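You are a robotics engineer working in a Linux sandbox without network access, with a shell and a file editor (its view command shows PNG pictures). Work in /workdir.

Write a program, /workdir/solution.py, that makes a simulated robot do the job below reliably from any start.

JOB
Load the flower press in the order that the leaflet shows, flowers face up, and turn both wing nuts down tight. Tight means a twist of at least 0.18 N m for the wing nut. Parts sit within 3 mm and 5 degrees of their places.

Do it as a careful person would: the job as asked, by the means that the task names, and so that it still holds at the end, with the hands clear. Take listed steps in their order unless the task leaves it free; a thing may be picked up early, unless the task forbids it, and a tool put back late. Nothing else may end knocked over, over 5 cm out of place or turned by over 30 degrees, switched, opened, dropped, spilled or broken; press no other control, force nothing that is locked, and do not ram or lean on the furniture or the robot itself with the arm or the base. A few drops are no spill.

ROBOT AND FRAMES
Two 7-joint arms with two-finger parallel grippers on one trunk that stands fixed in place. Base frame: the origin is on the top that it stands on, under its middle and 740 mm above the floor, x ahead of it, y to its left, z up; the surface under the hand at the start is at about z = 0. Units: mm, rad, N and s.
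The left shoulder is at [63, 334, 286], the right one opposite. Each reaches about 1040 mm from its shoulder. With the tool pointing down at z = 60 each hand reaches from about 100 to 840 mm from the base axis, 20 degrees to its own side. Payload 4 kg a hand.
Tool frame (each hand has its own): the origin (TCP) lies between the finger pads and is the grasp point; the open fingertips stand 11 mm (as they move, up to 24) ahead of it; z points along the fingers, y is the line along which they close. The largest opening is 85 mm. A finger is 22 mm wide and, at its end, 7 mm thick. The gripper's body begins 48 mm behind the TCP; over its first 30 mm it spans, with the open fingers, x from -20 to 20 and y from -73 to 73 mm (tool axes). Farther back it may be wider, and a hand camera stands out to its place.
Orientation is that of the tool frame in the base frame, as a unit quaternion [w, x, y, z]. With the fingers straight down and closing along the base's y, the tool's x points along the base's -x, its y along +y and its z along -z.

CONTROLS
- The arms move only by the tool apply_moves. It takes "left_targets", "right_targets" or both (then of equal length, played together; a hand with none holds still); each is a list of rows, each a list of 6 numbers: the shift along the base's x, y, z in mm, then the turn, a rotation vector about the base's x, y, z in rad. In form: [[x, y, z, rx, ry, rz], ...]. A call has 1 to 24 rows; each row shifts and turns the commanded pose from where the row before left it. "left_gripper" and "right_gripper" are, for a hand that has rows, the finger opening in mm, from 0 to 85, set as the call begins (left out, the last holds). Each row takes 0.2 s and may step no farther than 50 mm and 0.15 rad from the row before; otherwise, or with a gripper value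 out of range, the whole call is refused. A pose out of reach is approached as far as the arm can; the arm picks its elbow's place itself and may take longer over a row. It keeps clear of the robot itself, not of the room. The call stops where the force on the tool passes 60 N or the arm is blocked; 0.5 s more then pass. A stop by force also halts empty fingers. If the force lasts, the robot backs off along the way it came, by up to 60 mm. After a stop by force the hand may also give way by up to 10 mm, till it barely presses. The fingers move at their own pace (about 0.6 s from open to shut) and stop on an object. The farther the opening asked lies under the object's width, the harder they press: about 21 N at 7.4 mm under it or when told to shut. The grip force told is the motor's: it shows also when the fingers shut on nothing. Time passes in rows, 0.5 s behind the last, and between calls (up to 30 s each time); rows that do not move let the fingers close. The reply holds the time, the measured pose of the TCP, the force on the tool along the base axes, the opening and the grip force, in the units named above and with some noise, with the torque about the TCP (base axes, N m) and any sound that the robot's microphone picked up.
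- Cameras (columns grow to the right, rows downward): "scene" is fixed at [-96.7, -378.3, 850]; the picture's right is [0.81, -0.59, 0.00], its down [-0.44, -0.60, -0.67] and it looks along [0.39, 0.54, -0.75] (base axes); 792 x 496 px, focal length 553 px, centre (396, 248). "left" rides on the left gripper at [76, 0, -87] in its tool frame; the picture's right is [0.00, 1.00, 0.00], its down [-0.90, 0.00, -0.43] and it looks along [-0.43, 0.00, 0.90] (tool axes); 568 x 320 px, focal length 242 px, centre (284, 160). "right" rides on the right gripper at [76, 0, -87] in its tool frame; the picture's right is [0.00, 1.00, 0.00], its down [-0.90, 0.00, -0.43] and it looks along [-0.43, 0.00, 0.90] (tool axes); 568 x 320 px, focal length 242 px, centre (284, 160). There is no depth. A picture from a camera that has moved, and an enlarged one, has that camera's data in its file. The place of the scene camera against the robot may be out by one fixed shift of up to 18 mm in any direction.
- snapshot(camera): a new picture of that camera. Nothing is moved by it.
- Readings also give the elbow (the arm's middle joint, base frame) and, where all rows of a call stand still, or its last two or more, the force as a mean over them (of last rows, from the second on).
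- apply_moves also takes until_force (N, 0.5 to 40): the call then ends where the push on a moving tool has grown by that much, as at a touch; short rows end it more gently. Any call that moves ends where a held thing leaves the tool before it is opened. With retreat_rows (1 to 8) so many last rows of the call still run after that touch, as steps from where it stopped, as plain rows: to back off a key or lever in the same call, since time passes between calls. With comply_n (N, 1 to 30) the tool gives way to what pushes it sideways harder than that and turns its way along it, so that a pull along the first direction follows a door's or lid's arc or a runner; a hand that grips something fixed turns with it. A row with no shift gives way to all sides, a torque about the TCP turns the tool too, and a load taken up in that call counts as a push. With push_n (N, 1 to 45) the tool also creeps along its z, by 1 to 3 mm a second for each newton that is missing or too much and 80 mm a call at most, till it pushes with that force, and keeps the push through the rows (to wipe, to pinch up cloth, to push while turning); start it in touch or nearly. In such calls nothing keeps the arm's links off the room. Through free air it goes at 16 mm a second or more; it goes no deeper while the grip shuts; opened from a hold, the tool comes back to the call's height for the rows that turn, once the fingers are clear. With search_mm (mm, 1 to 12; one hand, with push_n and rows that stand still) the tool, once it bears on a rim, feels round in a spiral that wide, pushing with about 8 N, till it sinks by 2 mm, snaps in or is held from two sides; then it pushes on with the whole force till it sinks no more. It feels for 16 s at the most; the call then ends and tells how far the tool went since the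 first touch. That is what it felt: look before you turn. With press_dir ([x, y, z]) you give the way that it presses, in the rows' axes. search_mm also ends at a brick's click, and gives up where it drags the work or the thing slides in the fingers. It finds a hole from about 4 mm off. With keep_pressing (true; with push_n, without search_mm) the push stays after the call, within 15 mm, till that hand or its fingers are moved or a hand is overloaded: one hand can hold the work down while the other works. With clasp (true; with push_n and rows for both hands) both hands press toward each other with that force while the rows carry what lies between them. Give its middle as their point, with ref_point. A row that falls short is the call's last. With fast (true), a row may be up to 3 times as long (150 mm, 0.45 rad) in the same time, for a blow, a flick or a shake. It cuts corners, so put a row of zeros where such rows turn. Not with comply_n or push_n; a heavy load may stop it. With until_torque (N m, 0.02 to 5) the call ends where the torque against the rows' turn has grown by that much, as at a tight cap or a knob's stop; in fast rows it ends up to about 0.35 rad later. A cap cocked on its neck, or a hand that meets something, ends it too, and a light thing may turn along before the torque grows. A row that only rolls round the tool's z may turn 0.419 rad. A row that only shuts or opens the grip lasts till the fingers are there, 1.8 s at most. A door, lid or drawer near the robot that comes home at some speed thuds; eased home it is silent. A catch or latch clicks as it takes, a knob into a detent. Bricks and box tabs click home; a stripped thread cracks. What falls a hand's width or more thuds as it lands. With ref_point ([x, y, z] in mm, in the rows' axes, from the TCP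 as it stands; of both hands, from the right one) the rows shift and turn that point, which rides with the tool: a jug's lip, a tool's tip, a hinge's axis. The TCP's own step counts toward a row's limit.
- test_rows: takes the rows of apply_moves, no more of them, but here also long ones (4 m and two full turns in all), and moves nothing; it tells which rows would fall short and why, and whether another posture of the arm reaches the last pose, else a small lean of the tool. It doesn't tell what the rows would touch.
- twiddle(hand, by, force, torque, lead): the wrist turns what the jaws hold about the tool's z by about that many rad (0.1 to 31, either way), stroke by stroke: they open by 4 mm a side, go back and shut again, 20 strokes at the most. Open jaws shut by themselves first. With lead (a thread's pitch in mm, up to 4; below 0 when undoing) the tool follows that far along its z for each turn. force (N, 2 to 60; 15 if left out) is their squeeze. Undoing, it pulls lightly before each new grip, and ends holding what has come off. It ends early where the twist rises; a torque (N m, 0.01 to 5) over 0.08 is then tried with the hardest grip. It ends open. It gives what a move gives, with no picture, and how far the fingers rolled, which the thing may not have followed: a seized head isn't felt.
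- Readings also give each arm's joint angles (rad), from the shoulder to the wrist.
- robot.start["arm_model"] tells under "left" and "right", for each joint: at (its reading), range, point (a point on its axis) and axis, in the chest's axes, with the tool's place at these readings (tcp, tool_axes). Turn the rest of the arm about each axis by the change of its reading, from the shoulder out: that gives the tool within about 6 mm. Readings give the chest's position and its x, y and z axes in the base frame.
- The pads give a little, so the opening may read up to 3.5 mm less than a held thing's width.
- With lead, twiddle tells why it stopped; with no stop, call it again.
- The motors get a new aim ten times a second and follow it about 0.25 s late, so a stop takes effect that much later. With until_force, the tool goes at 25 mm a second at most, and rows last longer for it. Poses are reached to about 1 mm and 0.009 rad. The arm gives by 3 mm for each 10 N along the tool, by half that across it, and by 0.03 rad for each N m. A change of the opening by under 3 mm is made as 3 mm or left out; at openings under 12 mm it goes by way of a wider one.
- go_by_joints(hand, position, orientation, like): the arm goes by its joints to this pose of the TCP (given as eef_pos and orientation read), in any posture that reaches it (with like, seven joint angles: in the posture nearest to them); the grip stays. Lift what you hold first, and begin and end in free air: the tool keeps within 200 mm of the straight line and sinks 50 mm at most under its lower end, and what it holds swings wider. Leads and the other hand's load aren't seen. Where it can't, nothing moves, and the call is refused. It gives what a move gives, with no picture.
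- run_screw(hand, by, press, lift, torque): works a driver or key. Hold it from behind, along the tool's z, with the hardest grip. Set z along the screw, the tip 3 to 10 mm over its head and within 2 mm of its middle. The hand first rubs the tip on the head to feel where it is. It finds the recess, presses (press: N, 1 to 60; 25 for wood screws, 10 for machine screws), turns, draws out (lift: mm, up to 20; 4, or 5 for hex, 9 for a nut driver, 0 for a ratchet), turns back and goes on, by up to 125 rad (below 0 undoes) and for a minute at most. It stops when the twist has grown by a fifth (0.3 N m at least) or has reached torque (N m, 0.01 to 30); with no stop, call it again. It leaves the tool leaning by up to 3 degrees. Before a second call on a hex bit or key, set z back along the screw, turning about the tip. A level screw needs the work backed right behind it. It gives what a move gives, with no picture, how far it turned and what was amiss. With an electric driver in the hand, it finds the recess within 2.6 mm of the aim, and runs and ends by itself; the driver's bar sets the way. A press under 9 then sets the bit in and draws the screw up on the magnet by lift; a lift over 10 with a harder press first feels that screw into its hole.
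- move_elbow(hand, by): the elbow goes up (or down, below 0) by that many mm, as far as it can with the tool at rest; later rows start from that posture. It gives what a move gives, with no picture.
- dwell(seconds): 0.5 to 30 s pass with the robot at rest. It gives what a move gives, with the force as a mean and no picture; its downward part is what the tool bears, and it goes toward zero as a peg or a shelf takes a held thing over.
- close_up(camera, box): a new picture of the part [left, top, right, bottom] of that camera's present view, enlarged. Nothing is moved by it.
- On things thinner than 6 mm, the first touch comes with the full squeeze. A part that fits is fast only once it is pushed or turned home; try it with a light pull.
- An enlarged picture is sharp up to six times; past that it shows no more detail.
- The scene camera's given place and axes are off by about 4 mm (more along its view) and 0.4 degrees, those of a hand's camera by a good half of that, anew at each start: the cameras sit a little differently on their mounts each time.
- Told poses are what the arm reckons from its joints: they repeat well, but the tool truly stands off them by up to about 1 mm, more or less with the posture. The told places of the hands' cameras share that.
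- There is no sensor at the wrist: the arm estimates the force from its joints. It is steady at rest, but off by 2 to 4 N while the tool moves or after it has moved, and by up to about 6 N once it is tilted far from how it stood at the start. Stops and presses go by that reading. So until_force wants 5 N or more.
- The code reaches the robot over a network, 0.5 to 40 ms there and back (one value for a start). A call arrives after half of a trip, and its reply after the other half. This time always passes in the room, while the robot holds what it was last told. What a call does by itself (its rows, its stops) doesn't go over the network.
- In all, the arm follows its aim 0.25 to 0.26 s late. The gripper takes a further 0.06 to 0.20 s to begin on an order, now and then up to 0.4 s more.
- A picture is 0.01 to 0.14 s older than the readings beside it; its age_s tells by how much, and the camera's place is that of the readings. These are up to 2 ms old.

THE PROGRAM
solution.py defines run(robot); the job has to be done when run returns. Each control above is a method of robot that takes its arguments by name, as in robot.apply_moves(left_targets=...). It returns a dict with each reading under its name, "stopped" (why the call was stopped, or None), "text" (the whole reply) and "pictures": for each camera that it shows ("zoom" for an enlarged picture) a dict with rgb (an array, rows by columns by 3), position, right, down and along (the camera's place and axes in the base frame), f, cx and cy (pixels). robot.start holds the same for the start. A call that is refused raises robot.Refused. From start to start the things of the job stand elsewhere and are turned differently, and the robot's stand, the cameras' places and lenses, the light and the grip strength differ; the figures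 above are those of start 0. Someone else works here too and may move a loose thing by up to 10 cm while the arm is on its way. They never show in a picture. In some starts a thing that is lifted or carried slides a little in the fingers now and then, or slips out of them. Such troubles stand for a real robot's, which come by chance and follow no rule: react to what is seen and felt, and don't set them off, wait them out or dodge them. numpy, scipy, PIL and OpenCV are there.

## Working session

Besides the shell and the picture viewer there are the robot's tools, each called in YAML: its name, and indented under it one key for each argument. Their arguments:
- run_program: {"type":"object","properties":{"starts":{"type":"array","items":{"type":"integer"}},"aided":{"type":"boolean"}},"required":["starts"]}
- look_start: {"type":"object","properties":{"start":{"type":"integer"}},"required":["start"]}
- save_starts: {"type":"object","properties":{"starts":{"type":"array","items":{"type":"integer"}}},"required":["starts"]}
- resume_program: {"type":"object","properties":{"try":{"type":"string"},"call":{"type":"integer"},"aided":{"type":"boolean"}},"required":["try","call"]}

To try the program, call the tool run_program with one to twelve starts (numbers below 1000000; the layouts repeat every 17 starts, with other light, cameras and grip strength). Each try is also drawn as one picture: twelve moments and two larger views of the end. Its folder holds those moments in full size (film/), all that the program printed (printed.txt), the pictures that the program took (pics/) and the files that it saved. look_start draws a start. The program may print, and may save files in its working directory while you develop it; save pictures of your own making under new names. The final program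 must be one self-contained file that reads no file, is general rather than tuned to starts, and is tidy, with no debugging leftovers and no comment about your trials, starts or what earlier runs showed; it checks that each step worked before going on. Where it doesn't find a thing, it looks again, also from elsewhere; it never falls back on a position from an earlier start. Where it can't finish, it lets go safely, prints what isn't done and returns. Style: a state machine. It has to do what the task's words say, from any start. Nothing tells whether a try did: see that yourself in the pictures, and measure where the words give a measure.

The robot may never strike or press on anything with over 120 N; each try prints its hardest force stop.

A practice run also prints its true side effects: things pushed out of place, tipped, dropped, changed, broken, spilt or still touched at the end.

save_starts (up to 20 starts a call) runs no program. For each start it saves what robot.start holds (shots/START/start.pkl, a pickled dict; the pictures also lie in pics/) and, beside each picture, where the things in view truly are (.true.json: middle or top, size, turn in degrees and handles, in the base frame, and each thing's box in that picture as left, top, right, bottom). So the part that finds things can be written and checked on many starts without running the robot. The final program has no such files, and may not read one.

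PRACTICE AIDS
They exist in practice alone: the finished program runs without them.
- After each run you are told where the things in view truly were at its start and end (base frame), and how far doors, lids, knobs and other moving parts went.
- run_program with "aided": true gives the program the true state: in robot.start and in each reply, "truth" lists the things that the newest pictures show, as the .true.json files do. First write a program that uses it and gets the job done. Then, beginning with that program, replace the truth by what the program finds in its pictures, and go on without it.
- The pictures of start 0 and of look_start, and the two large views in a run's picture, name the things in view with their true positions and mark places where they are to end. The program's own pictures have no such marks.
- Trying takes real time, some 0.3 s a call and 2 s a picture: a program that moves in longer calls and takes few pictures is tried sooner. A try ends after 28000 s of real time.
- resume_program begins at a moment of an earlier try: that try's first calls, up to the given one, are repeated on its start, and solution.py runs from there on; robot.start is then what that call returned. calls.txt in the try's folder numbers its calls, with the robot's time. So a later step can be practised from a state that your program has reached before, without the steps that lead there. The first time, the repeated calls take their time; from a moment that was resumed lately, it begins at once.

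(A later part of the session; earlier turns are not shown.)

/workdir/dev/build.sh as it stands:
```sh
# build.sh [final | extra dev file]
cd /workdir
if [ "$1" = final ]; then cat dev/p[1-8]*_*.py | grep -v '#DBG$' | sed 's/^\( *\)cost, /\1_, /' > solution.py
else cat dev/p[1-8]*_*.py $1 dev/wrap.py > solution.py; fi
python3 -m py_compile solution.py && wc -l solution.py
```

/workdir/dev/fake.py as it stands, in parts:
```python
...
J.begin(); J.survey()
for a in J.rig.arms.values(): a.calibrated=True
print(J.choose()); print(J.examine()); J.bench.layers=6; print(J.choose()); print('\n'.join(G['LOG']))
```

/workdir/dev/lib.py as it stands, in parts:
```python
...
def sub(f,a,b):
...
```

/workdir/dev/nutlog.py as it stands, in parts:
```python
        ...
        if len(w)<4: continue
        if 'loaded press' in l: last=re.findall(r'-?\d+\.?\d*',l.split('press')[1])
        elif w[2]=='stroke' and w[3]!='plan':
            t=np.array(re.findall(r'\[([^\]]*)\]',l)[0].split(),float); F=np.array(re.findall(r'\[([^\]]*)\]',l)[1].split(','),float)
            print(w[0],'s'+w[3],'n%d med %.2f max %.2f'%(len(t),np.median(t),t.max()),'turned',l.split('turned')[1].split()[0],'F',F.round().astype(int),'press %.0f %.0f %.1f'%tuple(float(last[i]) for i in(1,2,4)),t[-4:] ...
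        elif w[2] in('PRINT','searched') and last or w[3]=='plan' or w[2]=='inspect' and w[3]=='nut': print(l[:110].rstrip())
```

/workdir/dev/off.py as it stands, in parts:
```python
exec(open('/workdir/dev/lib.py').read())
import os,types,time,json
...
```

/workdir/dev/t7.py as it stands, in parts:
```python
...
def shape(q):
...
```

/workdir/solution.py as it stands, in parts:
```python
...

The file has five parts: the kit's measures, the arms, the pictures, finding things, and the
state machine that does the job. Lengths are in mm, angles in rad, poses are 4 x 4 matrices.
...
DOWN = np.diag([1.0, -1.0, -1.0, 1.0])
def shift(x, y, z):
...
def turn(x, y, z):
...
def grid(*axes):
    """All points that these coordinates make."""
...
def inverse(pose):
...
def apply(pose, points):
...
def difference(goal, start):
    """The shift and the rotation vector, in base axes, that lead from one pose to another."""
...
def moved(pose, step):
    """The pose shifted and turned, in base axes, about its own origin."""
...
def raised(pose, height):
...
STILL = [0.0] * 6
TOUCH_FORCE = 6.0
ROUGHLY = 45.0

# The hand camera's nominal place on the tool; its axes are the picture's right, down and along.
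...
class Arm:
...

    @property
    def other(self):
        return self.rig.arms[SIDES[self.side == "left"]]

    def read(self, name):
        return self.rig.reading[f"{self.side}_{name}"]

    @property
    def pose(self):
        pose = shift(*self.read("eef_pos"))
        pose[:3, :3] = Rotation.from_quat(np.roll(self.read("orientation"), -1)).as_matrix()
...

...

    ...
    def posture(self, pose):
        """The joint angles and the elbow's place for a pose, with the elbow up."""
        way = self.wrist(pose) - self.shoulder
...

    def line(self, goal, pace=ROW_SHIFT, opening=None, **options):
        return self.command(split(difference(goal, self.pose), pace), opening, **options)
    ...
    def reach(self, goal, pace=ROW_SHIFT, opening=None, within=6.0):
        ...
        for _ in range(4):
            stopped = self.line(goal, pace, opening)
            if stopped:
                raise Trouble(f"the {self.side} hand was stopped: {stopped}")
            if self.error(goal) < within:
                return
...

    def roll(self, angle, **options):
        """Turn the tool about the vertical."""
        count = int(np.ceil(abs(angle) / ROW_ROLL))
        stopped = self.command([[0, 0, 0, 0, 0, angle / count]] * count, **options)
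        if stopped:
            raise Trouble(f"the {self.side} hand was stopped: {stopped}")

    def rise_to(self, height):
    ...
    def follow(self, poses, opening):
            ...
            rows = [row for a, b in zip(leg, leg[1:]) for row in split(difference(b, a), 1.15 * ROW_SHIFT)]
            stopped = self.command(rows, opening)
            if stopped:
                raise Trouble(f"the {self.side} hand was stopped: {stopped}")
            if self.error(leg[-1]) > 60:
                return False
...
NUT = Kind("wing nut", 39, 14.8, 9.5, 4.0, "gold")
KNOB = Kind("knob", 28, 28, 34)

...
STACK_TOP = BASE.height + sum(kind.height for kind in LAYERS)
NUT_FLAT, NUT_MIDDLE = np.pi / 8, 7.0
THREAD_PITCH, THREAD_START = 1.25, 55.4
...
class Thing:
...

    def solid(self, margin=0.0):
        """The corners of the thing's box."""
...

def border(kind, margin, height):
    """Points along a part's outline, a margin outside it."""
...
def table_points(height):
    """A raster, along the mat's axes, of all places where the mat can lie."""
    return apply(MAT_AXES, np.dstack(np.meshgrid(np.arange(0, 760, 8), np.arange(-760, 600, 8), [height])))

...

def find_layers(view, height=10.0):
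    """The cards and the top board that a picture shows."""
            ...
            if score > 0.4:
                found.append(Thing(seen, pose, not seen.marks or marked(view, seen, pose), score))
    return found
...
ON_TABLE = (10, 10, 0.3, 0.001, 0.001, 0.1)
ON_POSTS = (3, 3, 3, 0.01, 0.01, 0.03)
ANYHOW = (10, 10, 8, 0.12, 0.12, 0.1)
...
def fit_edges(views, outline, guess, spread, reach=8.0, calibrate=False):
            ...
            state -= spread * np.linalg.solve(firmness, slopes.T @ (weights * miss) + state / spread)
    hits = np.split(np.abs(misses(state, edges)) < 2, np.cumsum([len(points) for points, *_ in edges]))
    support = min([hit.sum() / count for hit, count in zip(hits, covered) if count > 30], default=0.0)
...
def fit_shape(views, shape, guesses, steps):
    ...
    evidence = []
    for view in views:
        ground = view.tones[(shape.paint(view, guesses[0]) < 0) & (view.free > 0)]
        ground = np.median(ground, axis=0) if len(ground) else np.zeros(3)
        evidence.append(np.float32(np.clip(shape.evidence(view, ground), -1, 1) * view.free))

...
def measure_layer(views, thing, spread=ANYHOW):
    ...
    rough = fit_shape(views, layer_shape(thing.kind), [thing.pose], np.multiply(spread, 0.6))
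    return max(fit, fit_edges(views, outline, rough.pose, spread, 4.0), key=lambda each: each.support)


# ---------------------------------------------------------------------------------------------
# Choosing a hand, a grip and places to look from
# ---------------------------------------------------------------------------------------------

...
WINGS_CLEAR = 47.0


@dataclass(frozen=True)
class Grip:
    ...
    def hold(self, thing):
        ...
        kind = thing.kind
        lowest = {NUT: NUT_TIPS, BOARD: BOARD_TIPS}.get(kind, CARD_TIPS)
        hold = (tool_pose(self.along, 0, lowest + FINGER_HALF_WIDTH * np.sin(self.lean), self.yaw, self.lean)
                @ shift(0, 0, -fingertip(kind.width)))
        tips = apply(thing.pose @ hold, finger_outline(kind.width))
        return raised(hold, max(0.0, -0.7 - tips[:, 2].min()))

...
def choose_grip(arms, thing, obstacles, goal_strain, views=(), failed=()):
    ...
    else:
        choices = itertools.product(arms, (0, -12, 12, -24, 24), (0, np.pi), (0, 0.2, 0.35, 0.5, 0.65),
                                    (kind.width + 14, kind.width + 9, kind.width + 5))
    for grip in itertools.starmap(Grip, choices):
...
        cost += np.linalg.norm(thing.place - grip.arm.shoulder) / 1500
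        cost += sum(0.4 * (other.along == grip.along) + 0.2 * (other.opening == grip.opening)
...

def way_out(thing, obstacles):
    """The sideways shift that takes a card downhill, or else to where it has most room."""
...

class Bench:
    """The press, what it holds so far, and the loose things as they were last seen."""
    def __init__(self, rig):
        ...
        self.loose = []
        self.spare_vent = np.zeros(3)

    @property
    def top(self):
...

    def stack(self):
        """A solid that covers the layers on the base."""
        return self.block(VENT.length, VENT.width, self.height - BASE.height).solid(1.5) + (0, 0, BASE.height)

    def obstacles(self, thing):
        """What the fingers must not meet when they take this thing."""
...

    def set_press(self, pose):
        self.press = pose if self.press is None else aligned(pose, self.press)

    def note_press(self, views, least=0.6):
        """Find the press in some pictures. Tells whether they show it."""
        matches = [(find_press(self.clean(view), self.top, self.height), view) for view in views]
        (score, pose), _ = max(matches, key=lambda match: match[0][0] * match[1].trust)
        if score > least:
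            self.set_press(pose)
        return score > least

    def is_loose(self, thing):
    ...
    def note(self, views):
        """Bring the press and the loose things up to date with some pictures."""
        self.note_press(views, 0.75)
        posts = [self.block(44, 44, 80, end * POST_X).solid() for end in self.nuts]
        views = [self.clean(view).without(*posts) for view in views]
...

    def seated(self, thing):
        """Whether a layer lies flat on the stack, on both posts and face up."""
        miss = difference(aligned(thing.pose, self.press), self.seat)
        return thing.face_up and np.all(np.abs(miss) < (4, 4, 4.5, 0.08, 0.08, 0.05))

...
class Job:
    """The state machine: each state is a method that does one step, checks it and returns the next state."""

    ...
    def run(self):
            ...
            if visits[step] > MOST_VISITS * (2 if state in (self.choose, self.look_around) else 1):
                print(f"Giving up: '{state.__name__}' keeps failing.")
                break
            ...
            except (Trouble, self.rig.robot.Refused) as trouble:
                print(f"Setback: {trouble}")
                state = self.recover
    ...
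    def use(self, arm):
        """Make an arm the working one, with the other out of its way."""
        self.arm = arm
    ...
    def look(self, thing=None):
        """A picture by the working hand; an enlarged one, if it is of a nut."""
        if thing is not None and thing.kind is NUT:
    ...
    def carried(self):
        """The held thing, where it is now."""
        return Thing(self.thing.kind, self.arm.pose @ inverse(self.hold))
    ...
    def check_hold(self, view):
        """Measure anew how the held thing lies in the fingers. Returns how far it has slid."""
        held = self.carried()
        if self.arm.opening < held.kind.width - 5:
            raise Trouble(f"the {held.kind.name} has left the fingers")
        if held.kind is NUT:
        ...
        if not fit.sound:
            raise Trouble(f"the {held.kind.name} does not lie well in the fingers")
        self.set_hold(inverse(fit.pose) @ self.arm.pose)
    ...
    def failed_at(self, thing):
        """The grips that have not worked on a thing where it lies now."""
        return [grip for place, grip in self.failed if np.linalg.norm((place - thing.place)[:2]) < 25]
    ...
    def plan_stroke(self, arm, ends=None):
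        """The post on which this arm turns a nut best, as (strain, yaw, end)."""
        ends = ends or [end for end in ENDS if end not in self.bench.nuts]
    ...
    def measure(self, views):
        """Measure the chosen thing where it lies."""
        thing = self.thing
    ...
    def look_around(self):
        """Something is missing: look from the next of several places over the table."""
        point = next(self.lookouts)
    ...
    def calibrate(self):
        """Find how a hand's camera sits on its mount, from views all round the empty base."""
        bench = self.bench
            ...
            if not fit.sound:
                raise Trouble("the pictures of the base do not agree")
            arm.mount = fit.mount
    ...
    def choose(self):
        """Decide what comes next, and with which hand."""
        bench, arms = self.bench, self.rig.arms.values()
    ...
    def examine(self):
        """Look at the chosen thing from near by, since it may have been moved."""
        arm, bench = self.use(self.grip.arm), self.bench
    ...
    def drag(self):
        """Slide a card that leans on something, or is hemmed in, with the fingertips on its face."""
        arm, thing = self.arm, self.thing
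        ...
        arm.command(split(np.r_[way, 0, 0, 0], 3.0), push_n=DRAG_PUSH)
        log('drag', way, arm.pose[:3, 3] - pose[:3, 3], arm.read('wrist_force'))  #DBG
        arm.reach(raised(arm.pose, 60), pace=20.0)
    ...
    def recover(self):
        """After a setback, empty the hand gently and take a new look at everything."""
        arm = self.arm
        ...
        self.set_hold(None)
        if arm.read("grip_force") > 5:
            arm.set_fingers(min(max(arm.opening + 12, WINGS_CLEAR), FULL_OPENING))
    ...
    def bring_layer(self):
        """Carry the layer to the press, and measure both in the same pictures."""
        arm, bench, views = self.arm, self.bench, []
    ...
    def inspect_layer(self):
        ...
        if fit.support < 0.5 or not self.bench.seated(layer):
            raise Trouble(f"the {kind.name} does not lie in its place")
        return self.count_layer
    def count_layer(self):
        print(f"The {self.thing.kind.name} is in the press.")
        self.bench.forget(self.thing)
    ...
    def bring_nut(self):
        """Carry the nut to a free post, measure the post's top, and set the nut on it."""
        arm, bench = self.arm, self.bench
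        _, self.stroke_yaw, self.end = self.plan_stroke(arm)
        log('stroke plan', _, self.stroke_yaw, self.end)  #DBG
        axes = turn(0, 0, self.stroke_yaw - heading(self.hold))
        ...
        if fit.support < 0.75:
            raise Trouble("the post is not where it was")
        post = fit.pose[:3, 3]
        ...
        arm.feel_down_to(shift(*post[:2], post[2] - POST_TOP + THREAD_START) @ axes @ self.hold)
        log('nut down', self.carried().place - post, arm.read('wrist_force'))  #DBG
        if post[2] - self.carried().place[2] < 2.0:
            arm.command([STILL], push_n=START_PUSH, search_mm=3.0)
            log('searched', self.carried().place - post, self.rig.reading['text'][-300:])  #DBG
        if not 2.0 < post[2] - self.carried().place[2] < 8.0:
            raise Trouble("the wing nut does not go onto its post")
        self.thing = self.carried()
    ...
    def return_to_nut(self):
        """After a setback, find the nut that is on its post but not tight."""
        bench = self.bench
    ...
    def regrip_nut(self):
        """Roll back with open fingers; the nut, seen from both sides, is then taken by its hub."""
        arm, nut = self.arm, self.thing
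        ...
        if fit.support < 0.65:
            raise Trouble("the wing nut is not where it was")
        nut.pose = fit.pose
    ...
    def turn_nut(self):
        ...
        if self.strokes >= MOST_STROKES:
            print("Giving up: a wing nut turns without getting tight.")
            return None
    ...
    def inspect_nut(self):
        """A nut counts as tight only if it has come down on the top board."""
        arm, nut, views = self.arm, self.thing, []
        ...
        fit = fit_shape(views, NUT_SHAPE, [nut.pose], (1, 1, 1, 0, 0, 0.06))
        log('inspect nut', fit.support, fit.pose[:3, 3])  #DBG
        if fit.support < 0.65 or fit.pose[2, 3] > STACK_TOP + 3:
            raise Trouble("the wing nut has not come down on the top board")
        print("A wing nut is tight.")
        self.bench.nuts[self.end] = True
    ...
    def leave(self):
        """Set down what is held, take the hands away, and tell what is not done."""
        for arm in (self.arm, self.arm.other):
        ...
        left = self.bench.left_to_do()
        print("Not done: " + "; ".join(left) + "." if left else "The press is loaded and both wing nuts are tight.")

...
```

View /workdir/w/a.png

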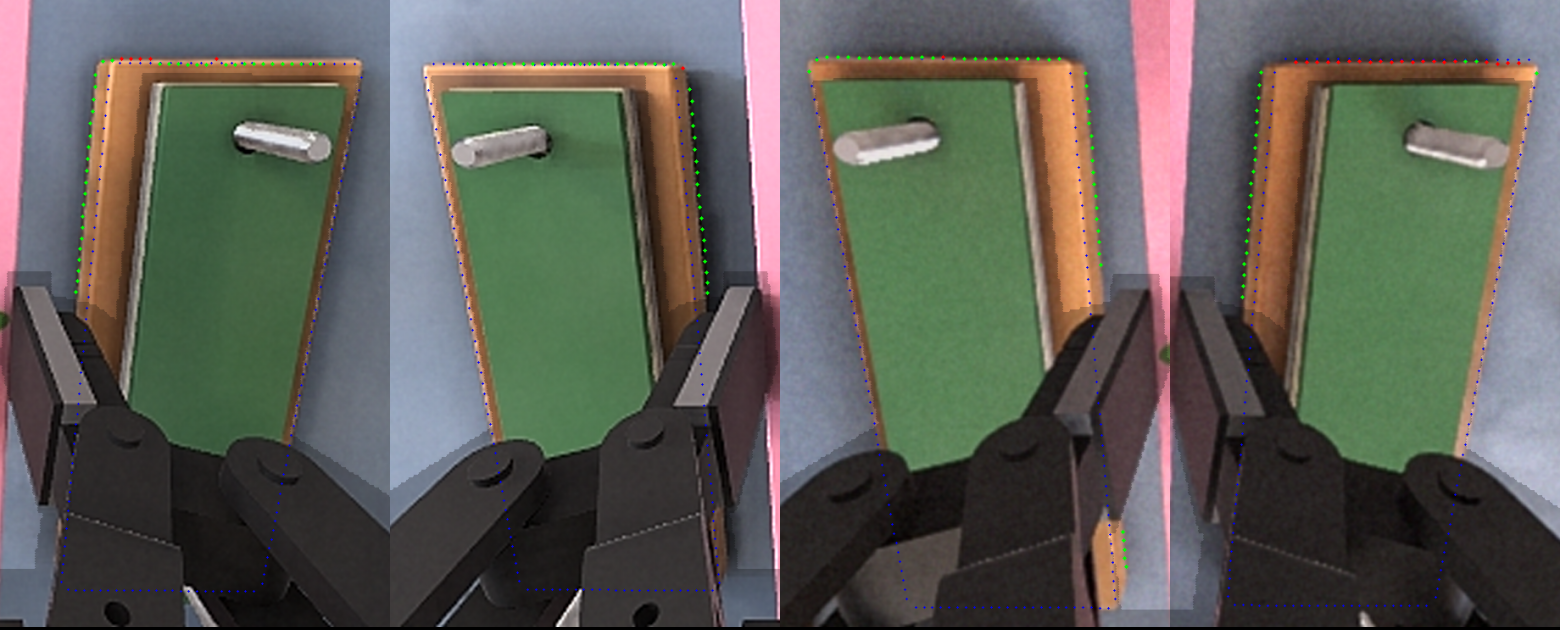

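```bash
cd /workdir && cp -r dev dev_bak019 && cat > /tmp/e1.py <<'E'
exec(open('/workdir/dev/lib.py').read())
# ---- arms
sub('p2','''            stopped = self.line(goal, pace, opening)
            if stopped:
                raise Trouble(f"the {self.side} hand was stopped: {stopped}")
''','''            self.check(self.line(goal, pace, opening))
''')
sub('p2','''    def line(self, goal''','''    def check(self, stopped):
        """An empty hand's stop for a lost load only means that its fingers had touched something."""
        if stopped and (len(self.load) or "left the tool" not in stopped):
            raise Trouble(f"the {self.side} hand {stopped.split(';')[0]}")

    def line(self, goal''')
sub('p2','''    def roll(self, angle, **options):
        """Turn the tool about the vertical."""
        count = int(np.ceil(abs(angle) / ROW_ROLL))
        stopped = self.command([[0, 0, 0, 0, 0, angle / count]] * count, **options)
        if stopped:
            raise Trouble(f"the {self.side} hand was stopped: {stopped}")
''','''    def roll(self, angle, push=None):
        """Turn the tool about the vertical. Under a push it also gives way to the side force that it feels."""
        count = int(np.ceil(abs(angle) / ROW_ROLL))
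        rows = [[0, 0, 0, 0, 0, angle / count] for _ in range(count)]
        if push:
            give = GIVE_WAY * np.array(self.read("wrist_force")[:2])
            self.check(self.command([[*give, 0, 0, 0, 0]] + rows, push_n=push, keep_pressing=True))
        else:
            self.check(self.command(rows))

    def ease_off(self):
        """Take back a push, so that the tool does not plunge when its fingers open."""
        self.command([[0, 0, np.clip(SAG * self.read("wrist_force")[2], 0.1, 10), 0, 0, 0], STILL])
''')
sub('p2','''TOUCH_FORCE = 6.0
''','''TOUCH_FORCE = 6.0
SAG, GIVE_WAY = 0.3, 0.06
''')
sub('p2','''            stopped = self.command(rows, opening)
            if stopped:
                raise Trouble(f"the {self.side} hand was stopped: {stopped}")
''','''            self.check(self.command(rows, opening))
''')
# ---- kit
sub('p3','''KNOB = Kind(''','''WINGS = Kind("toppled wing nut", 6, 39, 3.3)
KNOB = Kind(''')
sub('p3','''NUT_FLAT, NUT_MIDDLE = np.pi / 8, 7.0''','''REST_HEIGHT = 12.0
NUT_FLAT, NUT_MIDDLE, WING_TIP = np.pi / 8, 7.0, 15.5''')
# ---- fit
sub('p5b','''ON_POSTS =''','''UNMOVED = (1, 1, 0.3, 0.001, 0.001, 0.008)
ON_POSTS =''')
sub('p5b','np.abs(misses(state, edges)) < 2,','np.abs(misses(state, edges)) < 3,')
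sub('p5c','''    return max(fit, fit_edges(views, outline, rough.pose, spread, 4.0), key=lambda each: each.support)
''','''    return max(fit, fit_edges(views, outline, rough.pose, spread, 4.0), key=lambda each: each.support)


def settle(views, kind, fit):
    """A layer that is measured about level with the table or with a rest lies exactly so."""
    for level in (0.0, REST_HEIGHT):
        if tilt(fit.pose) < LEVEL and -3.0 < fit.pose[2, 3] - level < 3.3:
            flat = fit_edges(views, outline_of(kind), flat_pose(*fit.pose[:2, 3], level, heading(fit.pose)),
                             ON_TABLE, 3.0)
            return Fit(flat_pose(*flat.pose[:2, 3], level, heading(flat.pose)), fit.support, fit.doubt)
    return fit
''')
sub('p3','''REST_HEIGHT = 12.0
''','''REST_HEIGHT, LEVEL = 12.0, 0.07
''')
sub('p3','''    def solid(self, margin''','''    @property
    def on_rest(self):
        return self.kind in LAYERS and tilt(self.pose) < LEVEL and abs(self.place[2] - REST_HEIGHT) < 2.5

    @property
    def backed(self):
        """Whether it lies flat on something that leaves the fingertips no room below it."""
        return tilt(self.pose) < LEVEL and not self.on_rest

    def solid(self, margin''')
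# ---- grips
sub('p6','''NUT_TIPS, BOARD_TIPS, CARD_TIPS = 4.0, 0.0, -5.5''','''# How high the fingertips stand over a gripped thing's underside.
NUT_TIPS, BACKED_TIPS, CARD_TIPS = 4.0, -1.2, -4.8''')
sub('p6','''        lowest = {NUT: NUT_TIPS, BOARD: BOARD_TIPS}.get(kind, CARD_TIPS)
''','''        lowest = NUT_TIPS if kind is NUT else BACKED_TIPS if kind is BOARD or thing.backed else CARD_TIPS
''')
sub('p6','max(0.0, -0.7 - tips[:, 2].min())','max(0.0, BACKED_TIPS - tips[:, 2].min())')
sub('p6','''    else:
        choices = itertools.product(arms, (0, -12''','''    elif kind is WINGS:
        choices = itertools.product(arms, (0,), (0,), (0,), (53, 48, 44))
    else:
        choices = itertools.product(arms, (0, -12''')
sub('p6','''        cost = (0.8 if thing.place[2] > 6 else 4.0) * grip.lean + abs(grip.along) / 50 + max(0, kind.width + 14 - grip.opening) / 25
''','''        cost = (4.0 if thing.backed and kind is not BOARD else 0.8) * grip.lean + abs(grip.along) / 50
        cost += 0.4 * (grip.along * np.cos(grip.yaw) < -5 - 100 * grip.lean ** 2)
        cost += max(0, kind.width + 14 - grip.opening) / 25
''')
sub('p6','''def way_out(''','''def wings_of(nut):
    """A toppled nut's wing tips, as a thing to grip; its x is the way that the nut's top points."""
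    return Thing(WINGS, flat_pose(*apply(nut.pose, (0, 0, WING_TIP))[:2], max(nut.place[2] - 11, 0.0),
                                  np.arctan2(nut.pose[1, 2], nut.pose[0, 2])))


def turned_over(thing):
    """The same layer, described with its other face up."""
    return Thing(thing.kind, thing.pose @ shift(0, 0, thing.kind.height) @ DOWN)


def way_out(''')
# ---- bench
sub('p7','''        self.spare_vent = np.zeros(3)
''','''        self.spare_vent = np.zeros(3)
        self.bare = np.zeros(table_points(0).shape[:2], np.uint8)
''')
sub('p7','''    def stack(self):
        """A solid that covers the layers on the base."""
        return self.block(VENT.length, VENT.width, self.height - BASE.height).solid(1.5) + (0, 0, BASE.height)

''','')
sub('p7','''    def set_press(self, pose):
        self.press = pose if self.press is None else aligned(pose, self.press)

    def note_press(self, views, least=0.6):
        """Find the press in some pictures. Tells whether they show it."""
        matches = [(find_press(self.clean(view), self.top, self.height), view) for view in views]
        (score, pose), _ = max(matches, key=lambda match: match[0][0] * match[1].trust)
        if score > least:
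            self.set_press(pose)
        return score > least
''','''    def sight_press(self, views, least):
        """The press's rough pose, if some picture shows it well enough."""
        matches = [(find_press(self.clean(view), self.top, self.height), view) for view in views]
        (score, pose), _ = max(matches, key=lambda match: match[0][0] * match[1].trust)
        if score < least:
            return None
        return pose if self.press is None else aligned(pose, self.press)

    def off_press(self, pose):
        """How far the posts of a press at this pose are from where they are known to be."""
        return max(np.linalg.norm(apply(pose, (end * POST_X, 0, POST_TOP)) - self.post(end)) for end in ENDS)

    def fit_press(self, views, guess):
        if self.top is BOARD:
            return fit_shape(views, PRESS_SHAPE, [guess], (2, 2, 0, 0, 0, 0.02))
        if self.layers:
            stack = [Thing(VENT, raised(guess, height)).solid(1.0) for height in (BASE.height, self.height - 4)]
            views = [view.without(np.vstack(stack)) for view in views]
        fit = fit_edges(views, outline_of(BASE), guess, ON_TABLE)
        return fit_edges(views, outline_of(BASE), self.press, UNMOVED, 3.0) if self.off_press(fit.pose) < 3 else fit

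    def measure_press(self, views):
        """Measure the press where it was, or else where it now seems to be. Tells whether it has stayed."""
        fit = self.fit_press(views, self.press)
        seen = self.sight_press(views, 0.6) if fit.support < 0.85 else None
        if seen is not None:
            fit = max(fit, self.fit_press(views, seen), key=lambda each: each.support + 0.05 * (each is fit))
        log('press', fit.support, fit.doubt, fit.pose[:3, 3], np.degrees(heading(fit.pose)), seen is not None and self.off_press(seen))  #DBG
        if not fit.sound and (seen is None or self.off_press(seen) < MOVED):
            raise Trouble("the press is not where it was")
        pose = fit.pose if fit.sound else seen
        stayed, self.press = self.off_press(pose) < MOVED, pose
        return stayed
''')
sub('p7','''        self.note_press(views, 0.75)
''','''        seen = self.sight_press(views, 0.75)
        if seen is not None and (self.press is None or self.off_press(seen) > MOVED):
            self.press = seen
''')
sub('p7','''        for view in views:
            for thing in find_layers''','''        for view in views:
            labels = view.colours_at(table_points(0))
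            self.bare[labels != UNSEEN] = labels[labels != UNSEEN] <= LABEL["mat"]
            for thing in find_layers''')
sub('p7','''    def seated(self, thing):
        """Whether a layer lies flat on the stack, on both posts and face up."""''','''    def free_spot(self, arm, pose):
        """A pose of the tool, given near the origin, moved along the table to where hand and load have room."""
        points = table_points(0)
        room = cv2.distanceTransform(self.bare * self.rig.on_mat(points), cv2.DIST_L2, 3) * RASTER
        balls = arm.hand(pose, FULL_OPENING, arm.load)
        balls, spots = balls[balls[:, 2] - balls[:, 3] < 50], []
        for (x, y, _), yaw in itertools.product(points[::4, ::4][room[::4, ::4] > 30], 2 * HALF_TURN[::2]):
            spot = flat_pose(x, y, 0, yaw)
            cells = np.int32((apply(spot, balls[:, :3]) - points[0, 0]) @ MAT_AXES[:3, 1::-1] / RASTER + 0.5)
            least = np.min(room[tuple(np.clip(cells, 0, np.subtract(room.shape, 1)).T)] - balls[:, 3])
            spots.append((max(0, 30 - least) / 12 + np.linalg.norm(spot[:2, 3] - arm.pose[:2, 3]) / 800, spot @ pose))
        if not spots:
            raise Trouble("there is no free place on the table")
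        return min(sorted(spots, key=first)[:600], key=lambda spot: spot[0] + arm.strain(spot[1]))[1]

    def seated(self, thing):
        """Whether a layer lies on the stack face up. Off a post it would be far more askew than this."""''')
sub('p7','(4, 4, 4.5, 0.08, 0.08, 0.05)','(11, 11, 9, 0.1, 0.1, 0.1)')
sub('p7','''class Bench:''','''MOVED = 20.0


class Bench:''')
sub('p5','''np.arange(0, 760, 8), np.arange(-760, 600, 8)''','''np.arange(0, 760, RASTER), np.arange(-760, 600, RASTER)''')
sub('p5','''def border(kind''','''RASTER = 8


def border(kind''')
E
python3 /tmp/e1.py; cat > dev/p8_job.py <<'E'


# ---------------------------------------------------------------------------------------------
# The job
# ---------------------------------------------------------------------------------------------

CARRY_HEIGHT = 88.0
LOOKOUTS = [(x, y, 230.0) for y in (-300, -40, 220, 460) for x in (200, 420)]
PROBES = ((0, 0), (2, 0), (-2, 0), (0, 1.6), (0, -1.6))
DRAG_OPENING, DRAG_PUSH = 14.0, 8.0
HANDOVER, HANDOVER_GAP = (400.0, 0.0, 350.0), 30.0
RIGHTING_LEAN = 1.2
MOST_VISITS, MOST_STROKES = 12, 24

# A nut is turned under a push that holds the press on the mat up to well over the twist asked for.
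START_PUSH, HOLDING_PUSH = 12.0, 30.0
COARSE_STEP, FINE_STEP = 0.4, 0.12
SOME_TWIST, AMPLE_TWIST = 0.12, 0.32
PRESS_FOLLOWS = 0.06


class Job:
    """The state machine: each state is a method that does one step, checks it and returns the next state."""

    def __init__(self, robot):
        self.rig = Rig(robot)
        self.bench = Bench(self.rig)
        self.arm = self.rig.arms["left"]
        self.thing = None
        self.grip = None
        self.hold = None
        self.views = []
        self.failed = []
        self.end = None
        self.stroke_yaw = None
        self.strokes = 0
        self.twists = collections.defaultdict(list)
        self.lookouts = itertools.cycle(LOOKOUTS)

    def run(self):
        state, visits = self.begin, collections.Counter()
        while state:
            step = self.bench.layers, tuple(self.bench.nuts.items()), self.strokes, state.__name__
            visits[step] += 1
            if visits[step] > MOST_VISITS * (2 if state in (self.choose, self.look_around, self.examine) else 1):
                print(f"Giving up: '{state.__name__}' keeps failing.")
                break
            log('STATE', state.__name__)  #DBG
            try:
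                state = state()
            except (Trouble, self.rig.robot.Refused) as trouble:
                print(f"Setback: {trouble}")
                state = self.recover
        self.leave()

    # Helpers

    def use(self, arm):
        """Make an arm the working one, with the other out of its way."""
        self.arm = arm
        arm.other.withdraw()
        return arm

    def look(self, thing=None):
        """A picture by the working hand; an enlarged one, if it is of a nut."""
        if thing is not None and thing.kind is NUT:
            return look_closely(self.arm, apply(thing.pose, (0, 0, NUT_MIDDLE)), 64)
        return look(self.rig, self.arm)

    def measure(self, views):
        """Measure the chosen thing where it lies."""
        thing, kind = self.thing, self.thing.kind
        if kind is NUT:
            fit = measure_nut(views, apply(thing.pose, (0, 0, NUT_MIDDLE)))
            thing.face_up = tilt(fit.pose) < 0.9
        else:
            fit = settle(views, kind, measure_layer(views, thing))
            thing.face_up = any(face_up(view, kind, fit.pose) for view in views)
        log('measure', kind.name, fit.support, fit.doubt, fit.pose[:3, 3], np.degrees([heading(fit.pose), tilt(fit.pose)]), thing.face_up)  #DBG
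        if not fit.sound:
            raise Trouble(f"the {kind.name} is not where it seemed to be")
        thing.pose = fit.pose

    def failed_at(self, thing):
        """The grips that have not worked on a thing where it lies now."""
        return [grip for place, grip in self.failed if np.linalg.norm((place - thing.place)[:2]) < 25]

    def plan_grip(self, thing, arms, views=()):
        bench = self.bench
        strokes = {arm: self.plan_stroke(arm)[0] if thing.kind is NUT else 0.0 for arm in arms}

        def goal_strain(arm, hold):
            if thing.kind in LAYERS and thing.face_up:
                return easiest(arm, either_way(bench.seat), hold, thing.kind)[0]
            return strokes[arm]

        failed = self.failed_at(thing)
        obstacles = bench.obstacles(self.thing if thing.kind is WINGS else thing)
        cost, grip = choose_grip(arms, thing, obstacles, goal_strain, views, failed)
        return cost + 3 * (1 - thing.likeness) + len(failed), grip, thing

    def plan_stroke(self, arm, ends=None):
        """The post on which this arm turns a nut best, as (strain, yaw, end)."""
        ends = ends or [end for end in ENDS if end not in self.bench.nuts]
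        return min((*easiest_stroke(arm, self.bench.post(end)), end) for end in ends)

    def close_on(self, arm, kind):
        if not -3.5 < arm.set_fingers(0) - kind.width < 1.5:
            raise Trouble(f"the fingers did not close on the {kind.name} as they should")

    def take(self, part, grip):
        """Lower the open fingers round the chosen thing, or a part of it, then grip and lift it."""
        arm, thing = self.arm, self.thing
        arm.reach(grip.pose(part, 22), within=1.0)
        missing = arm.feel_down_to(grip.pose(part))
        if missing > 2.5 and part.kind in LAYERS:
            # Spreading the fingers nudges a close neighbour aside.
            arm.set_fingers(min(grip.opening + 20, FULL_OPENING))
            arm.set_fingers(grip.opening)
            log('spread', missing)  #DBG
            missing = arm.feel_down_to(grip.pose(part))
        log('down', missing, arm.error(grip.pose(part)))  #DBG
        if missing > (6.0 if part.kind in LAYERS else 2.0):
            raise Trouble(f"a finger meets something beside the {part.kind.name}")
        self.close_on(arm, part.kind)
        self.set_hold(inverse(thing.pose) @ arm.pose)
        self.bench.forget(thing)
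        arm.reach(raised(arm.pose, CARRY_HEIGHT - part.solid()[:, 2].min()), pace=20.0)

    def carried(self):
        """The held thing, where it is now."""
        return Thing(self.thing.kind, self.arm.pose @ inverse(self.hold))

    def set_hold(self, hold):
        self.hold = hold
        self.arm.load = np.zeros((0, 4)) if hold is None else load_balls(self.thing.kind, hold)

    def check_hold(self, view):
        """Measure anew how the held thing lies in the fingers. Returns how far it has slid."""
        held = self.carried()
        if self.arm.opening < held.kind.width - 5:
            raise Trouble(f"the {held.kind.name} has left the fingers")
        if held.kind is NUT:
            fit = fit_shape([view], NUT_SHAPE, [held.pose], (1, 0, 0, 0, 0, 0.03))
        else:
            fit = measure_layer([view], held, IN_HAND)
        slip = inverse(held.pose) @ fit.pose
        if fit.doubt > 0.33 and abs(slip[0, 3]) < 3.5:
            # With only the far end in sight, the place along the length is better known from the pick.
            slip[0, 3] = 0.0
        slide = np.abs(Thing(held.kind, slip).solid() - Thing(held.kind, np.eye(4)).solid()).max()
        log('hold', fit.support, fit.doubt, slide, difference(inverse(held.pose) @ fit.pose, np.eye(4)))  #DBG
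        if not fit.sound or held.kind is NUT and fit.support < 0.78:
            raise Trouble(f"the {held.kind.name} does not lie well in the fingers")
        self.set_hold(inverse(slip) @ self.hold)
        return slide

    def let_go(self):
        self.arm.set_fingers(max(self.arm.opening + 13, WINGS_CLEAR))
        self.set_hold(None)

    def set_down(self, pose):
        """Bring the tool to a pose from above, and let go."""
        self.arm.travel(raised(pose, CARRY_HEIGHT))
        self.arm.reach(raised(pose, 40), pace=20.0)
        self.arm.feel_down_to(pose)
        self.let_go()

    # States: getting to know the table

    def begin(self):
        pictures = self.rig.robot.start["pictures"]
        self.bench.note_room([View(pictures[name], self.rig, self.rig.arms.get(name)) for name in pictures])
        for arm in self.rig.arms.values():
            arm.rise_to(FREE_HEIGHT + 30)
        return self.survey

    def survey(self):
        for arm in (self.arm, self.arm.other):
            arm.withdraw()
        views = [look(self.rig, arm) for arm in (None, *self.rig.arms.values())]
        self.bench.note_room(views)
        self.bench.note(views)
        log('survey', self.bench.press is not None and self.bench.press[:3, 3], *[(t.kind.name[:4], t.place[:2].round().tolist(), round(float(t.likeness), 2), bool(t.face_up)) for t in self.bench.loose])  #DBG
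        return self.choose

    def look_around(self):
        """Something is missing: look from the next of several places over the table."""
        point = next(self.lookouts)
        arm = self.use(min(self.rig.arms.values(), key=lambda arm: arm.strain(hover_pose(arm, point))))
        arm.travel(hover_pose(arm, point), FULL_OPENING, ROUGHLY)
        self.bench.note([look(self.rig), self.look()])
        return self.choose

    def calibrate(self):
        """Find how a hand's camera sits on its mount, from views all round the empty base."""
        bench = self.bench
        arm = self.use(next(arm for arm in (self.arm, self.arm.other) if not arm.calibrated))
        poses = [tool_pose(*bench.press[:2, 3], 165, heading(bench.press) + eighth * np.pi / 4) for eighth in range(8)]
        poses = sorted(poses, key=arm.strain)[:max(3, sum(arm.strain(pose) < 0.6 for pose in poses))]
        if arm.strain(poses[-1]) < 1.5:
            poses.sort(key=lambda pose: arm.posture(pose)[0][6] * -np.sign(arm.read("joint angles")[6]))
            views = []
            for index in np.unique(np.linspace(0, len(poses) - 1, 4).round().astype(int)):
                arm.travel(poses[index], FULL_OPENING, ROUGHLY)
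                views.append(self.look())
            seen = bench.sight_press(views[-1:], 0.6)
            fit = fit_edges(views, outline_of(BASE), bench.press if seen is None else seen, ON_TABLE, calibrate=True)
            log('calibrate', arm.side, len(views), fit.support, fit.doubt, fit.pose[:3, 3], difference(fit.mount, CAMERA_MOUNT) * [1, 1, 1, 1e3, 1e3, 1e3])  #DBG
            if not fit.sound:
                raise Trouble("the pictures of the base do not agree")
            arm.mount, bench.press = fit.mount, fit.pose
        arm.calibrated = True
        return self.choose

    def choose(self):
        """Decide what comes next, and with which hand."""
        bench, arms = self.bench, self.rig.arms.values()
        if not bench.left_to_do():
            return None
        if bench.press is None:
            return self.look_around
        if not all(arm.calibrated for arm in arms):
            return self.calibrate
        if not all(bench.nuts.values()):
            return self.return_to_nut
        if not bench.candidates():
            return self.look_around
        cost, self.grip, self.thing = min((self.plan_grip(thing, arms) for thing in bench.candidates()), key=first)
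        log('choose', self.thing.kind.name, self.thing.place, self.thing.face_up, cost, self.grip.arm.side, self.grip.along, self.grip.yaw, self.grip.lean, self.grip.opening)  #DBG
        return self.examine

    # States: taking a part

    def examine(self):
        """Look at the chosen thing from near by, since it may have been moved."""
        arm, bench = self.use(self.grip.arm), self.bench
        self.failed.append((self.thing.place, self.grip))
        arm.travel(raised(self.grip.pose(self.thing), 150), self.grip.opening, ROUGHLY)
        bench.forget(self.thing)
        bench.note([self.look()])
        there = [thing for thing in bench.candidates() if same(thing, self.thing)]
        if not there:
            return self.choose if bench.candidates() else self.survey
        self.thing, self.views = there[0], []
        for viewpoint in viewpoints(arm, raised(self.grip.pose(self.thing), 100), 0, 45):
            arm.travel(viewpoint, within=ROUGHLY)
            self.views.append(self.look(self.thing))
        self.measure(self.views)
        self.failed.pop()
        thing, tries = self.thing, len(self.failed_at(self.thing))
        if thing.kind is NUT:
            return self.pick if thing.face_up else self.right_nut
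        if bench.seated(thing):
            return self.count_layer
        askew = abs(thing.pose[2, 1]) > 0.17
        return self.drag if thing.kind is not BOARD and askew != (tries % 3 == 2) else self.pick

    def pick(self):
        arm, thing = self.arm, self.thing
        cost, grip, _ = self.plan_grip(thing, [arm], self.views)
        log('pick', cost, grip.along, grip.yaw, grip.lean, grip.opening)  #DBG
        self.failed.append((thing.place, grip))
        arm.travel(raised(grip.pose(thing), 100), grip.opening)
        arm.reach(grip.pose(thing, 42))
        self.measure(self.views + [self.look(thing)])
        self.take(thing, grip)
        self.check_hold(self.look(self.carried()))
        self.failed.pop()
        if thing.kind is NUT:
            return self.bring_nut
        return self.bring_layer if thing.face_up else self.turn_over

    # States: putting right what has slipped or fallen

    def recover(self):
        """After a setback, empty the hand gently and take a new look at everything."""
        arm = self.arm
        if self.hold is not None and arm.opening > self.thing.kind.width - 5:
            return self.put_back
        self.set_hold(None)
        if arm.read("grip_force") > 5:
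            arm.ease_off()
            self.let_go()
        return self.survey

    def put_back(self):
        """Lay the held thing on the rest that it came from, or else on a free part of the table."""
        arm = self.use(self.arm)
        arm.rise_to(CARRY_HEIGHT + 25)
        self.failed.append((self.thing.place, self.grip))
        strain, place = easiest(arm, either_way(self.thing.pose), self.hold, self.thing.kind)
        at_home = self.thing.on_rest and strain < 1.5
        self.set_down(place @ self.hold if at_home else self.bench.free_spot(arm, self.hold))
        return self.survey

    def drag(self):
        """Slide a card that leans on something, or is hemmed in, with the fingertips on its face."""
        arm, thing = self.arm, self.thing
        self.failed.append((thing.place, self.grip))
        middle = apply(thing.pose, (0, 0, thing.kind.height))
        pose = tool_pose(*middle + (0, 0, fingertip(DRAG_OPENING)), heading(self.grip.pose(thing)))
        arm.travel(raised(pose, 100), DRAG_OPENING)
        arm.reach(raised(pose, 20))
        arm.feel_down_to(raised(pose, -4))
        way = way_out(thing, self.bench.obstacles(thing))
        arm.command(split(np.r_[way, 0, 0, 0], 3.0), push_n=DRAG_PUSH)
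        log('drag', way, arm.pose[:3, 3] - pose[:3, 3], arm.read('wrist_force'))  #DBG
        arm.rise_to(120)
        thing.pose = flat_pose(*thing.place + way, heading(thing.pose))
        return self.examine

    def turn_over(self):
        """A layer lies face down: hold it upright between the hands, and take it from its other side."""
        giver, taker, kind = self.arm, self.arm.other, self.thing.kind
        toward = np.sign(taker.shoulder[1]) * np.pi / 2
        giver.travel(raised(giver.pose, 100), within=ROUGHLY)
        giver.travel(tool_pose(*HANDOVER, toward, np.pi / 2))
        self.check_hold(self.look())
        layer = turned_over(self.carried())
        layer.pose = max(either_way(layer.pose), key=lambda way: way[2, 0])
        held_at = apply(inverse(layer.pose), giver.pose[:3, 3])[0]
        grip = Grip(taker, held_at + HANDOVER_GAP * (1 if held_at < 6 else -1), 0, 0, kind.width + 20)
        taker.travel(grip.pose(layer, 70), grip.opening)
        taker.reach(grip.pose(layer, -3), pace=10.0, within=1.5)
        log('handover', held_at, taker.error(grip.pose(layer, -3)))  #DBG
        self.close_on(taker, kind)
        self.let_go()
        self.arm, self.thing, self.grip = taker, layer, grip
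        self.set_hold(inverse(layer.pose) @ taker.pose)
        giver.reach(giver.pose @ shift(0, 0, -70), pace=20.0)
        self.use(taker)
        self.check_hold(self.look())
        strain, _ = easiest(taker, either_way(self.bench.seat), self.hold, kind)
        return self.bring_layer if strain < 1.5 else self.put_back

    def right_nut(self):
        """A nut lies on its side: take it by its wing tips, and tip it onto its flange at a free place."""
        wings = wings_of(self.thing)
        cost, grip, _ = self.plan_grip(wings, self.rig.arms.values())
        log('right', cost, grip.arm.side, grip.opening)  #DBG
        arm = self.use(grip.arm)
        self.failed.append((wings.place, grip))
        arm.travel(raised(grip.pose(wings), 100), grip.opening)
        self.take(wings, grip)
        pose = tool_pose(0, 0, 0, 0, RIGHTING_LEAN)
        rim = apply(pose @ inverse(self.hold), drum(10.5, 0))
        pose = self.bench.free_spot(arm, shift(*-rim[rim[:, 2].argmin()]) @ pose)
        log('spot', pose[:3, 3], heading(pose), arm.strain(pose))  #DBG
        self.set_down(pose)
        return self.survey

    # States: a layer

    def bring_layer(self):
        """Carry the layer to the press, and measure both in the same pictures."""
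        arm, bench, kind, views = self.arm, self.bench, self.thing.kind, []
        _, above = easiest(arm, either_way(raised(bench.press, CARRY_HEIGHT + 8)), self.hold, kind)
        camera_ahead = abs((self.hold @ arm.mount)[0, 3])
        for viewpoint in viewpoints(arm, above @ self.hold, BASE.length / 2 - camera_ahead, 110):
            arm.travel(viewpoint, within=ROUGHLY)
            view = self.look()
            self.check_hold(view)
            if not face_up(view, kind, self.carried().pose):
                raise Trouble(f"the {kind.name} does not show its face")
            views.append(view.without(self.carried().solid(1.5)))
        return self.thread_layer if bench.measure_press(views) else self.bring_layer

    def thread_layer(self):
        """Lower the layer onto both posts; where it rests on one, try again a little to the side."""
        arm = self.arm
        press = aligned(self.bench.press, self.carried().pose)
        arm.reach(raised(press, CARRY_HEIGHT) @ self.hold)
        arm.reach(raised(press, POST_TOP + 9) @ self.hold, pace=10.0)
        self.check_hold(self.look())
        for probe in PROBES:
            place = press @ shift(*probe, 0)
            arm.reach(raised(place, POST_TOP + 5) @ self.hold, pace=10.0, within=0.5)
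            missing = arm.feel_down_to(raised(place, POST_TOP - 10) @ self.hold)
            log('in', probe, missing, difference(inverse(place) @ self.carried().pose, np.eye(4)) * [1, 1, 1, 80, 80, 80], arm.read('wrist_force'))  #DBG
            if max(missing, self.check_hold(self.look())) < 5:
                return self.lower_layer
            arm.reach(raised(arm.pose, 18 - missing), pace=10.0)
        arm.reach(raised(arm.pose, 30), pace=15.0)
        return self.bring_layer

    def lower_layer(self):
        arm, layer = self.arm, self.carried()
        tips = apply(self.hold, finger_outline(layer.kind.width))[:, 2].min()
        pose = raised(arm.pose, self.bench.height + max(-tips, 0) + 0.5 - layer.place[2])
        if arm.feel_down_to(pose) > 3:
            arm.feel_down_to(pose)
        log('seat', arm.pose[2, 3] - pose[2, 3], tips, arm.read('wrist_force'))  #DBG
        self.let_go()
        return self.inspect_layer

    def inspect_layer(self):
        arm, bench, kind = self.arm, self.bench, self.thing.kind
        arm.reach(raised(arm.pose, 110), pace=25.0)
        view = self.look()
        with contextlib.suppress(Trouble):
            bench.measure_press([view.without(Thing(kind, bench.seat).solid(3))])
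        fit = fit_edges([view], outline_of(kind), bench.seat, ON_POSTS, 4.0)
        layer = Thing(kind, fit.pose, face_up(view, kind, fit.pose))
        log('inspect', fit.support, layer.face_up, difference(fit.pose, bench.seat))  #DBG
        if fit.support < 0.5 or not bench.seated(layer):
            raise Trouble(f"the {kind.name} does not lie in its place")
        return self.count_layer

    def count_layer(self):
        print(f"The {self.thing.kind.name} is in the press.")
        self.bench.forget(self.thing)
        self.bench.layers += 1
        self.failed.clear()
        return self.choose

    # States: a wing nut

    def bring_nut(self):
        """Carry the nut to a free post, measure the post's top, and set the nut on it."""
        arm, bench = self.arm, self.bench
        _, self.stroke_yaw, self.end = self.plan_stroke(arm)
        log('stroke plan', _, self.stroke_yaw, self.end)  #DBG
        axes = turn(0, 0, self.stroke_yaw - heading(self.hold))
        arm.travel(shift(*bench.post(self.end) + (0, 0, 60)) @ axes @ self.hold)
        if not bench.measure_press([self.look().without(self.carried().solid(5))]):
            return self.bring_nut
        post, views = bench.post(self.end), []
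        for viewpoint in viewpoints(arm, shift(*post + (0, 0, 25)) @ axes @ self.hold, -25, 28):
            arm.reach(viewpoint, within=ROUGHLY)
            views.append(look_closely(arm, post, 40).without(self.carried().solid(4)))
        fit = fit_shape(views, POST_SHAPE, [shift(*post + step) for step in grid((-3, 0, 3), (-3, 0, 3), (0,))],
                        (1, 1, 1, 0, 0, 0))
        log('post', fit.support, fit.pose[:3, 3], fit.pose[:3, 3] - post)  #DBG
        if fit.support < 0.75:
            raise Trouble("the post is not where it was")
        post = fit.pose[:3, 3]
        self.check_hold(self.look(self.carried()))
        arm.reach(shift(*post + (0, 0, 12)) @ axes @ self.hold)
        arm.reach(shift(*post + (0, 0, 4)) @ axes @ self.hold, within=0.5)
        arm.feel_down_to(shift(*post[:2], post[2] - POST_TOP + THREAD_START) @ axes @ self.hold)
        log('nut down', self.carried().place - post, arm.read('wrist_force'))  #DBG
        for search in ({}, {"search_mm": 3.0}):
            if post[2] - self.carried().place[2] < 2.4:
                arm.command([STILL] * 4, push_n=START_PUSH, **search)
                log('searched', search, self.carried().place - post)  #DBG
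        if not 2.4 < post[2] - self.carried().place[2] < 9.0:
            raise Trouble("the wing nut does not go onto its post")
        self.thing = self.carried()
        self.set_hold(None)
        bench.nuts[self.end], self.strokes = False, 0
        self.twists.clear()
        return self.turn_nut

    def turn_nut(self):
        """One clockwise stroke. The nut is tight once the twist has grown amply, or takes the press along."""
        arm, bench, nut, twists = self.arm, self.bench, self.thing, self.twists[self.arm]
        if self.strokes >= MOST_STROKES:
            print("Giving up: a wing nut turns without getting tight.")
            return None
        push = HOLDING_PUSH if self.strokes else START_PUSH
        arm.check(arm.command([STILL] * 4, push_n=push, keep_pressing=True))
        bench.measure_press([self.look()])
        resting_yaw, tight = heading(bench.press), False
        low = self.strokes > 10 or self.strokes > 0 and nut.place[2] < STACK_TOP + 2.3
        remaining = np.pi + wrap(heading(arm.pose) - self.stroke_yaw)
        n0 = len(twists)  #DBG
        while remaining > 0.03 and not tight:
            step = min(remaining, FINE_STEP if low else COARSE_STEP)
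            arm.roll(-step, push)
            remaining -= step
            twists.append(arm.read("moment")[2])
            growth = np.mean(twists[-3:]) - np.median(twists)
            low = low or twists[-1] - np.median(twists) > AMPLE_TWIST
            if low and (growth > SOME_TWIST or len(twists) < 12 or remaining <= 0.03):
                bench.measure_press([self.look()])
                tight = growth > AMPLE_TWIST or wrap(resting_yaw - heading(bench.press)) > PRESS_FOLLOWS
        log('stroke', self.strokes, np.array(twists[n0:]), 'turned', wrap(resting_yaw - heading(bench.press)), 'F', arm.read('wrist_force'), arm.opening, arm.pose[:3, 3], 'base', np.median(twists))  #DBG
        nut.pose = flat_pose(*arm.pose[:2, 3], nut.place[2] - THREAD_PITCH / 2, heading(arm.pose) + NUT_FLAT)
        self.strokes += 1
        arm.ease_off()
        arm.set_fingers(WINGS_CLEAR)
        log('released', arm.pose[:3, 3], arm.read('wrist_force'))  #DBG
        arm.reach(tool_pose(*nut.place + (0, 0, NUT_TIPS + fingertip(NUT.width)), heading(arm.pose)), within=2.5)
        return self.inspect_nut if tight else self.regrip_nut

    def regrip_nut(self):
        """Roll back with open fingers; the nut, seen from both sides, is then taken by its hub."""
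        arm, nut = self.arm, self.thing
        views = [self.look(nut)]
        for _ in range(2):
            arm.roll(np.pi / 2)
            arm.raise_elbow()
        views.append(self.look(nut))
        guesses = [nut.pose @ turn(0, 0, yaw) for yaw in HALF_TURN]
        fit = fit_shape(views, NUT_SHAPE, guesses, (1, 1, 1, 0, 0, 0.06))
        log('regrip', self.strokes, fit.support, fit.pose[:3, 3], difference(fit.pose, nut.pose)[[0, 1, 2, 5]])  #DBG
        if fit.support < 0.65:
            raise Trouble("the wing nut is not where it was")
        nut.pose = fit.pose
        yaw = self.stroke_yaw + wrap(heading(nut.pose) - NUT_FLAT - self.stroke_yaw + 1.2, np.pi) - 1.2
        pose = tool_pose(*nut.place + (0, 0, NUT_TIPS + fingertip(NUT.width)), yaw)
        arm.reach(raised(pose, max(arm.pose[2, 3] - pose[2, 3], 0)), opening=WINGS_CLEAR)
        arm.reach(pose, pace=8.0, within=0.6)
        self.close_on(arm, NUT)
        return self.turn_nut

    def return_to_nut(self):
        """After a setback, find the nut that is on its post but not tight."""
        bench = self.bench
        plans = [(self.plan_stroke(arm, [self.end]), arm) for arm in self.rig.arms.values()]
        (_, self.stroke_yaw, _), arm = min(plans, key=lambda plan: plan[0][0] - 0.5 * bool(self.twists[plan[1]]))
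        above = tool_pose(*bench.post(self.end) + (0, 0, 100), self.stroke_yaw - np.pi)
        self.use(arm).travel(above, WINGS_CLEAR)
        if not bench.measure_press([self.look()]):
            return self.return_to_nut
        self.thing = Thing(NUT, shift(*bench.post(self.end)[:2], self.thing.place[2]))
        arm.reach(tool_pose(*bench.post(self.end) + (0, 0, 55), self.stroke_yaw - np.pi))
        return self.regrip_nut

    def inspect_nut(self):
        """A nut counts as tight only if it has come down on the top board."""
        arm, nut, views = self.arm, self.thing, []
        arm.reach(raised(arm.pose, 45), pace=15.0)
        for viewpoint in viewpoints(arm, arm.pose, 0, 35):
            arm.reach(viewpoint, within=ROUGHLY)
            views.append(self.look(nut))
        fit = fit_shape(views, NUT_SHAPE, [nut.pose], (1, 1, 1, 0, 0, 0.06))
        log('inspect nut', fit.support, fit.pose[:3, 3])  #DBG
        if fit.support < 0.65 or fit.pose[2, 3] > STACK_TOP + 2.3:
            raise Trouble("the wing nut has not come down on the top board")
        print("A wing nut is tight.")
        self.bench.nuts[self.end] = True
        self.failed.clear()
        return self.choose

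    # The end

    def leave(self):
        """Set down what is held, take the hands away, and tell what is not done."""
        for arm in (self.arm, self.arm.other):
            with contextlib.suppress(Trouble, self.rig.robot.Refused):
                if len(arm.load):
                    arm.feel_down_to(raised(arm.pose, -self.carried().solid()[:, 2].min()))
                    self.let_go()
                elif arm.read("grip_force") > 5:
                    arm.ease_off()
                    arm.set_fingers(FULL_OPENING)
                arm.withdraw()
        left = self.bench.left_to_do()
        print("Not done: " + "; ".join(left) + "." if left else "The press is loaded and both wing nuts are tight.")


def run(robot):
    Job(robot).run()
E
cat > /tmp/e2.py <<'E'
exec(open('/workdir/dev/lib.py').read())
sub('p5','''def find_layers(''','''def face_up(view, kind, pose):
    return not kind.marks or marked(view, kind, pose)


def find_layers(''')
sub('p5','not seen.marks or marked(view, seen, pose), score','face_up(view, seen, pose), score')
E
python3 /tmp/e2.py; sed -i "s/'loaded press' in l/w[2]=='press'/; s/for i in(1,2,4)/for i in(2,3,5)/" dev/nutlog.py; sh dev/build.sh; python3 dev/fake.py | tail -2; python3 -m pyflakes solution.py 2>&1 | head
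```

```text
1980 solution.py
   0    0 measure vent card 0.99 0.41 [ 407.25 -274.11   15.72] [103.56   0.28] True
   0    0 choose wing nut [167.69 121.83   0.  ] True 0.85 right 0 2.75 0 40
python3.13: No module named pyflakes
```

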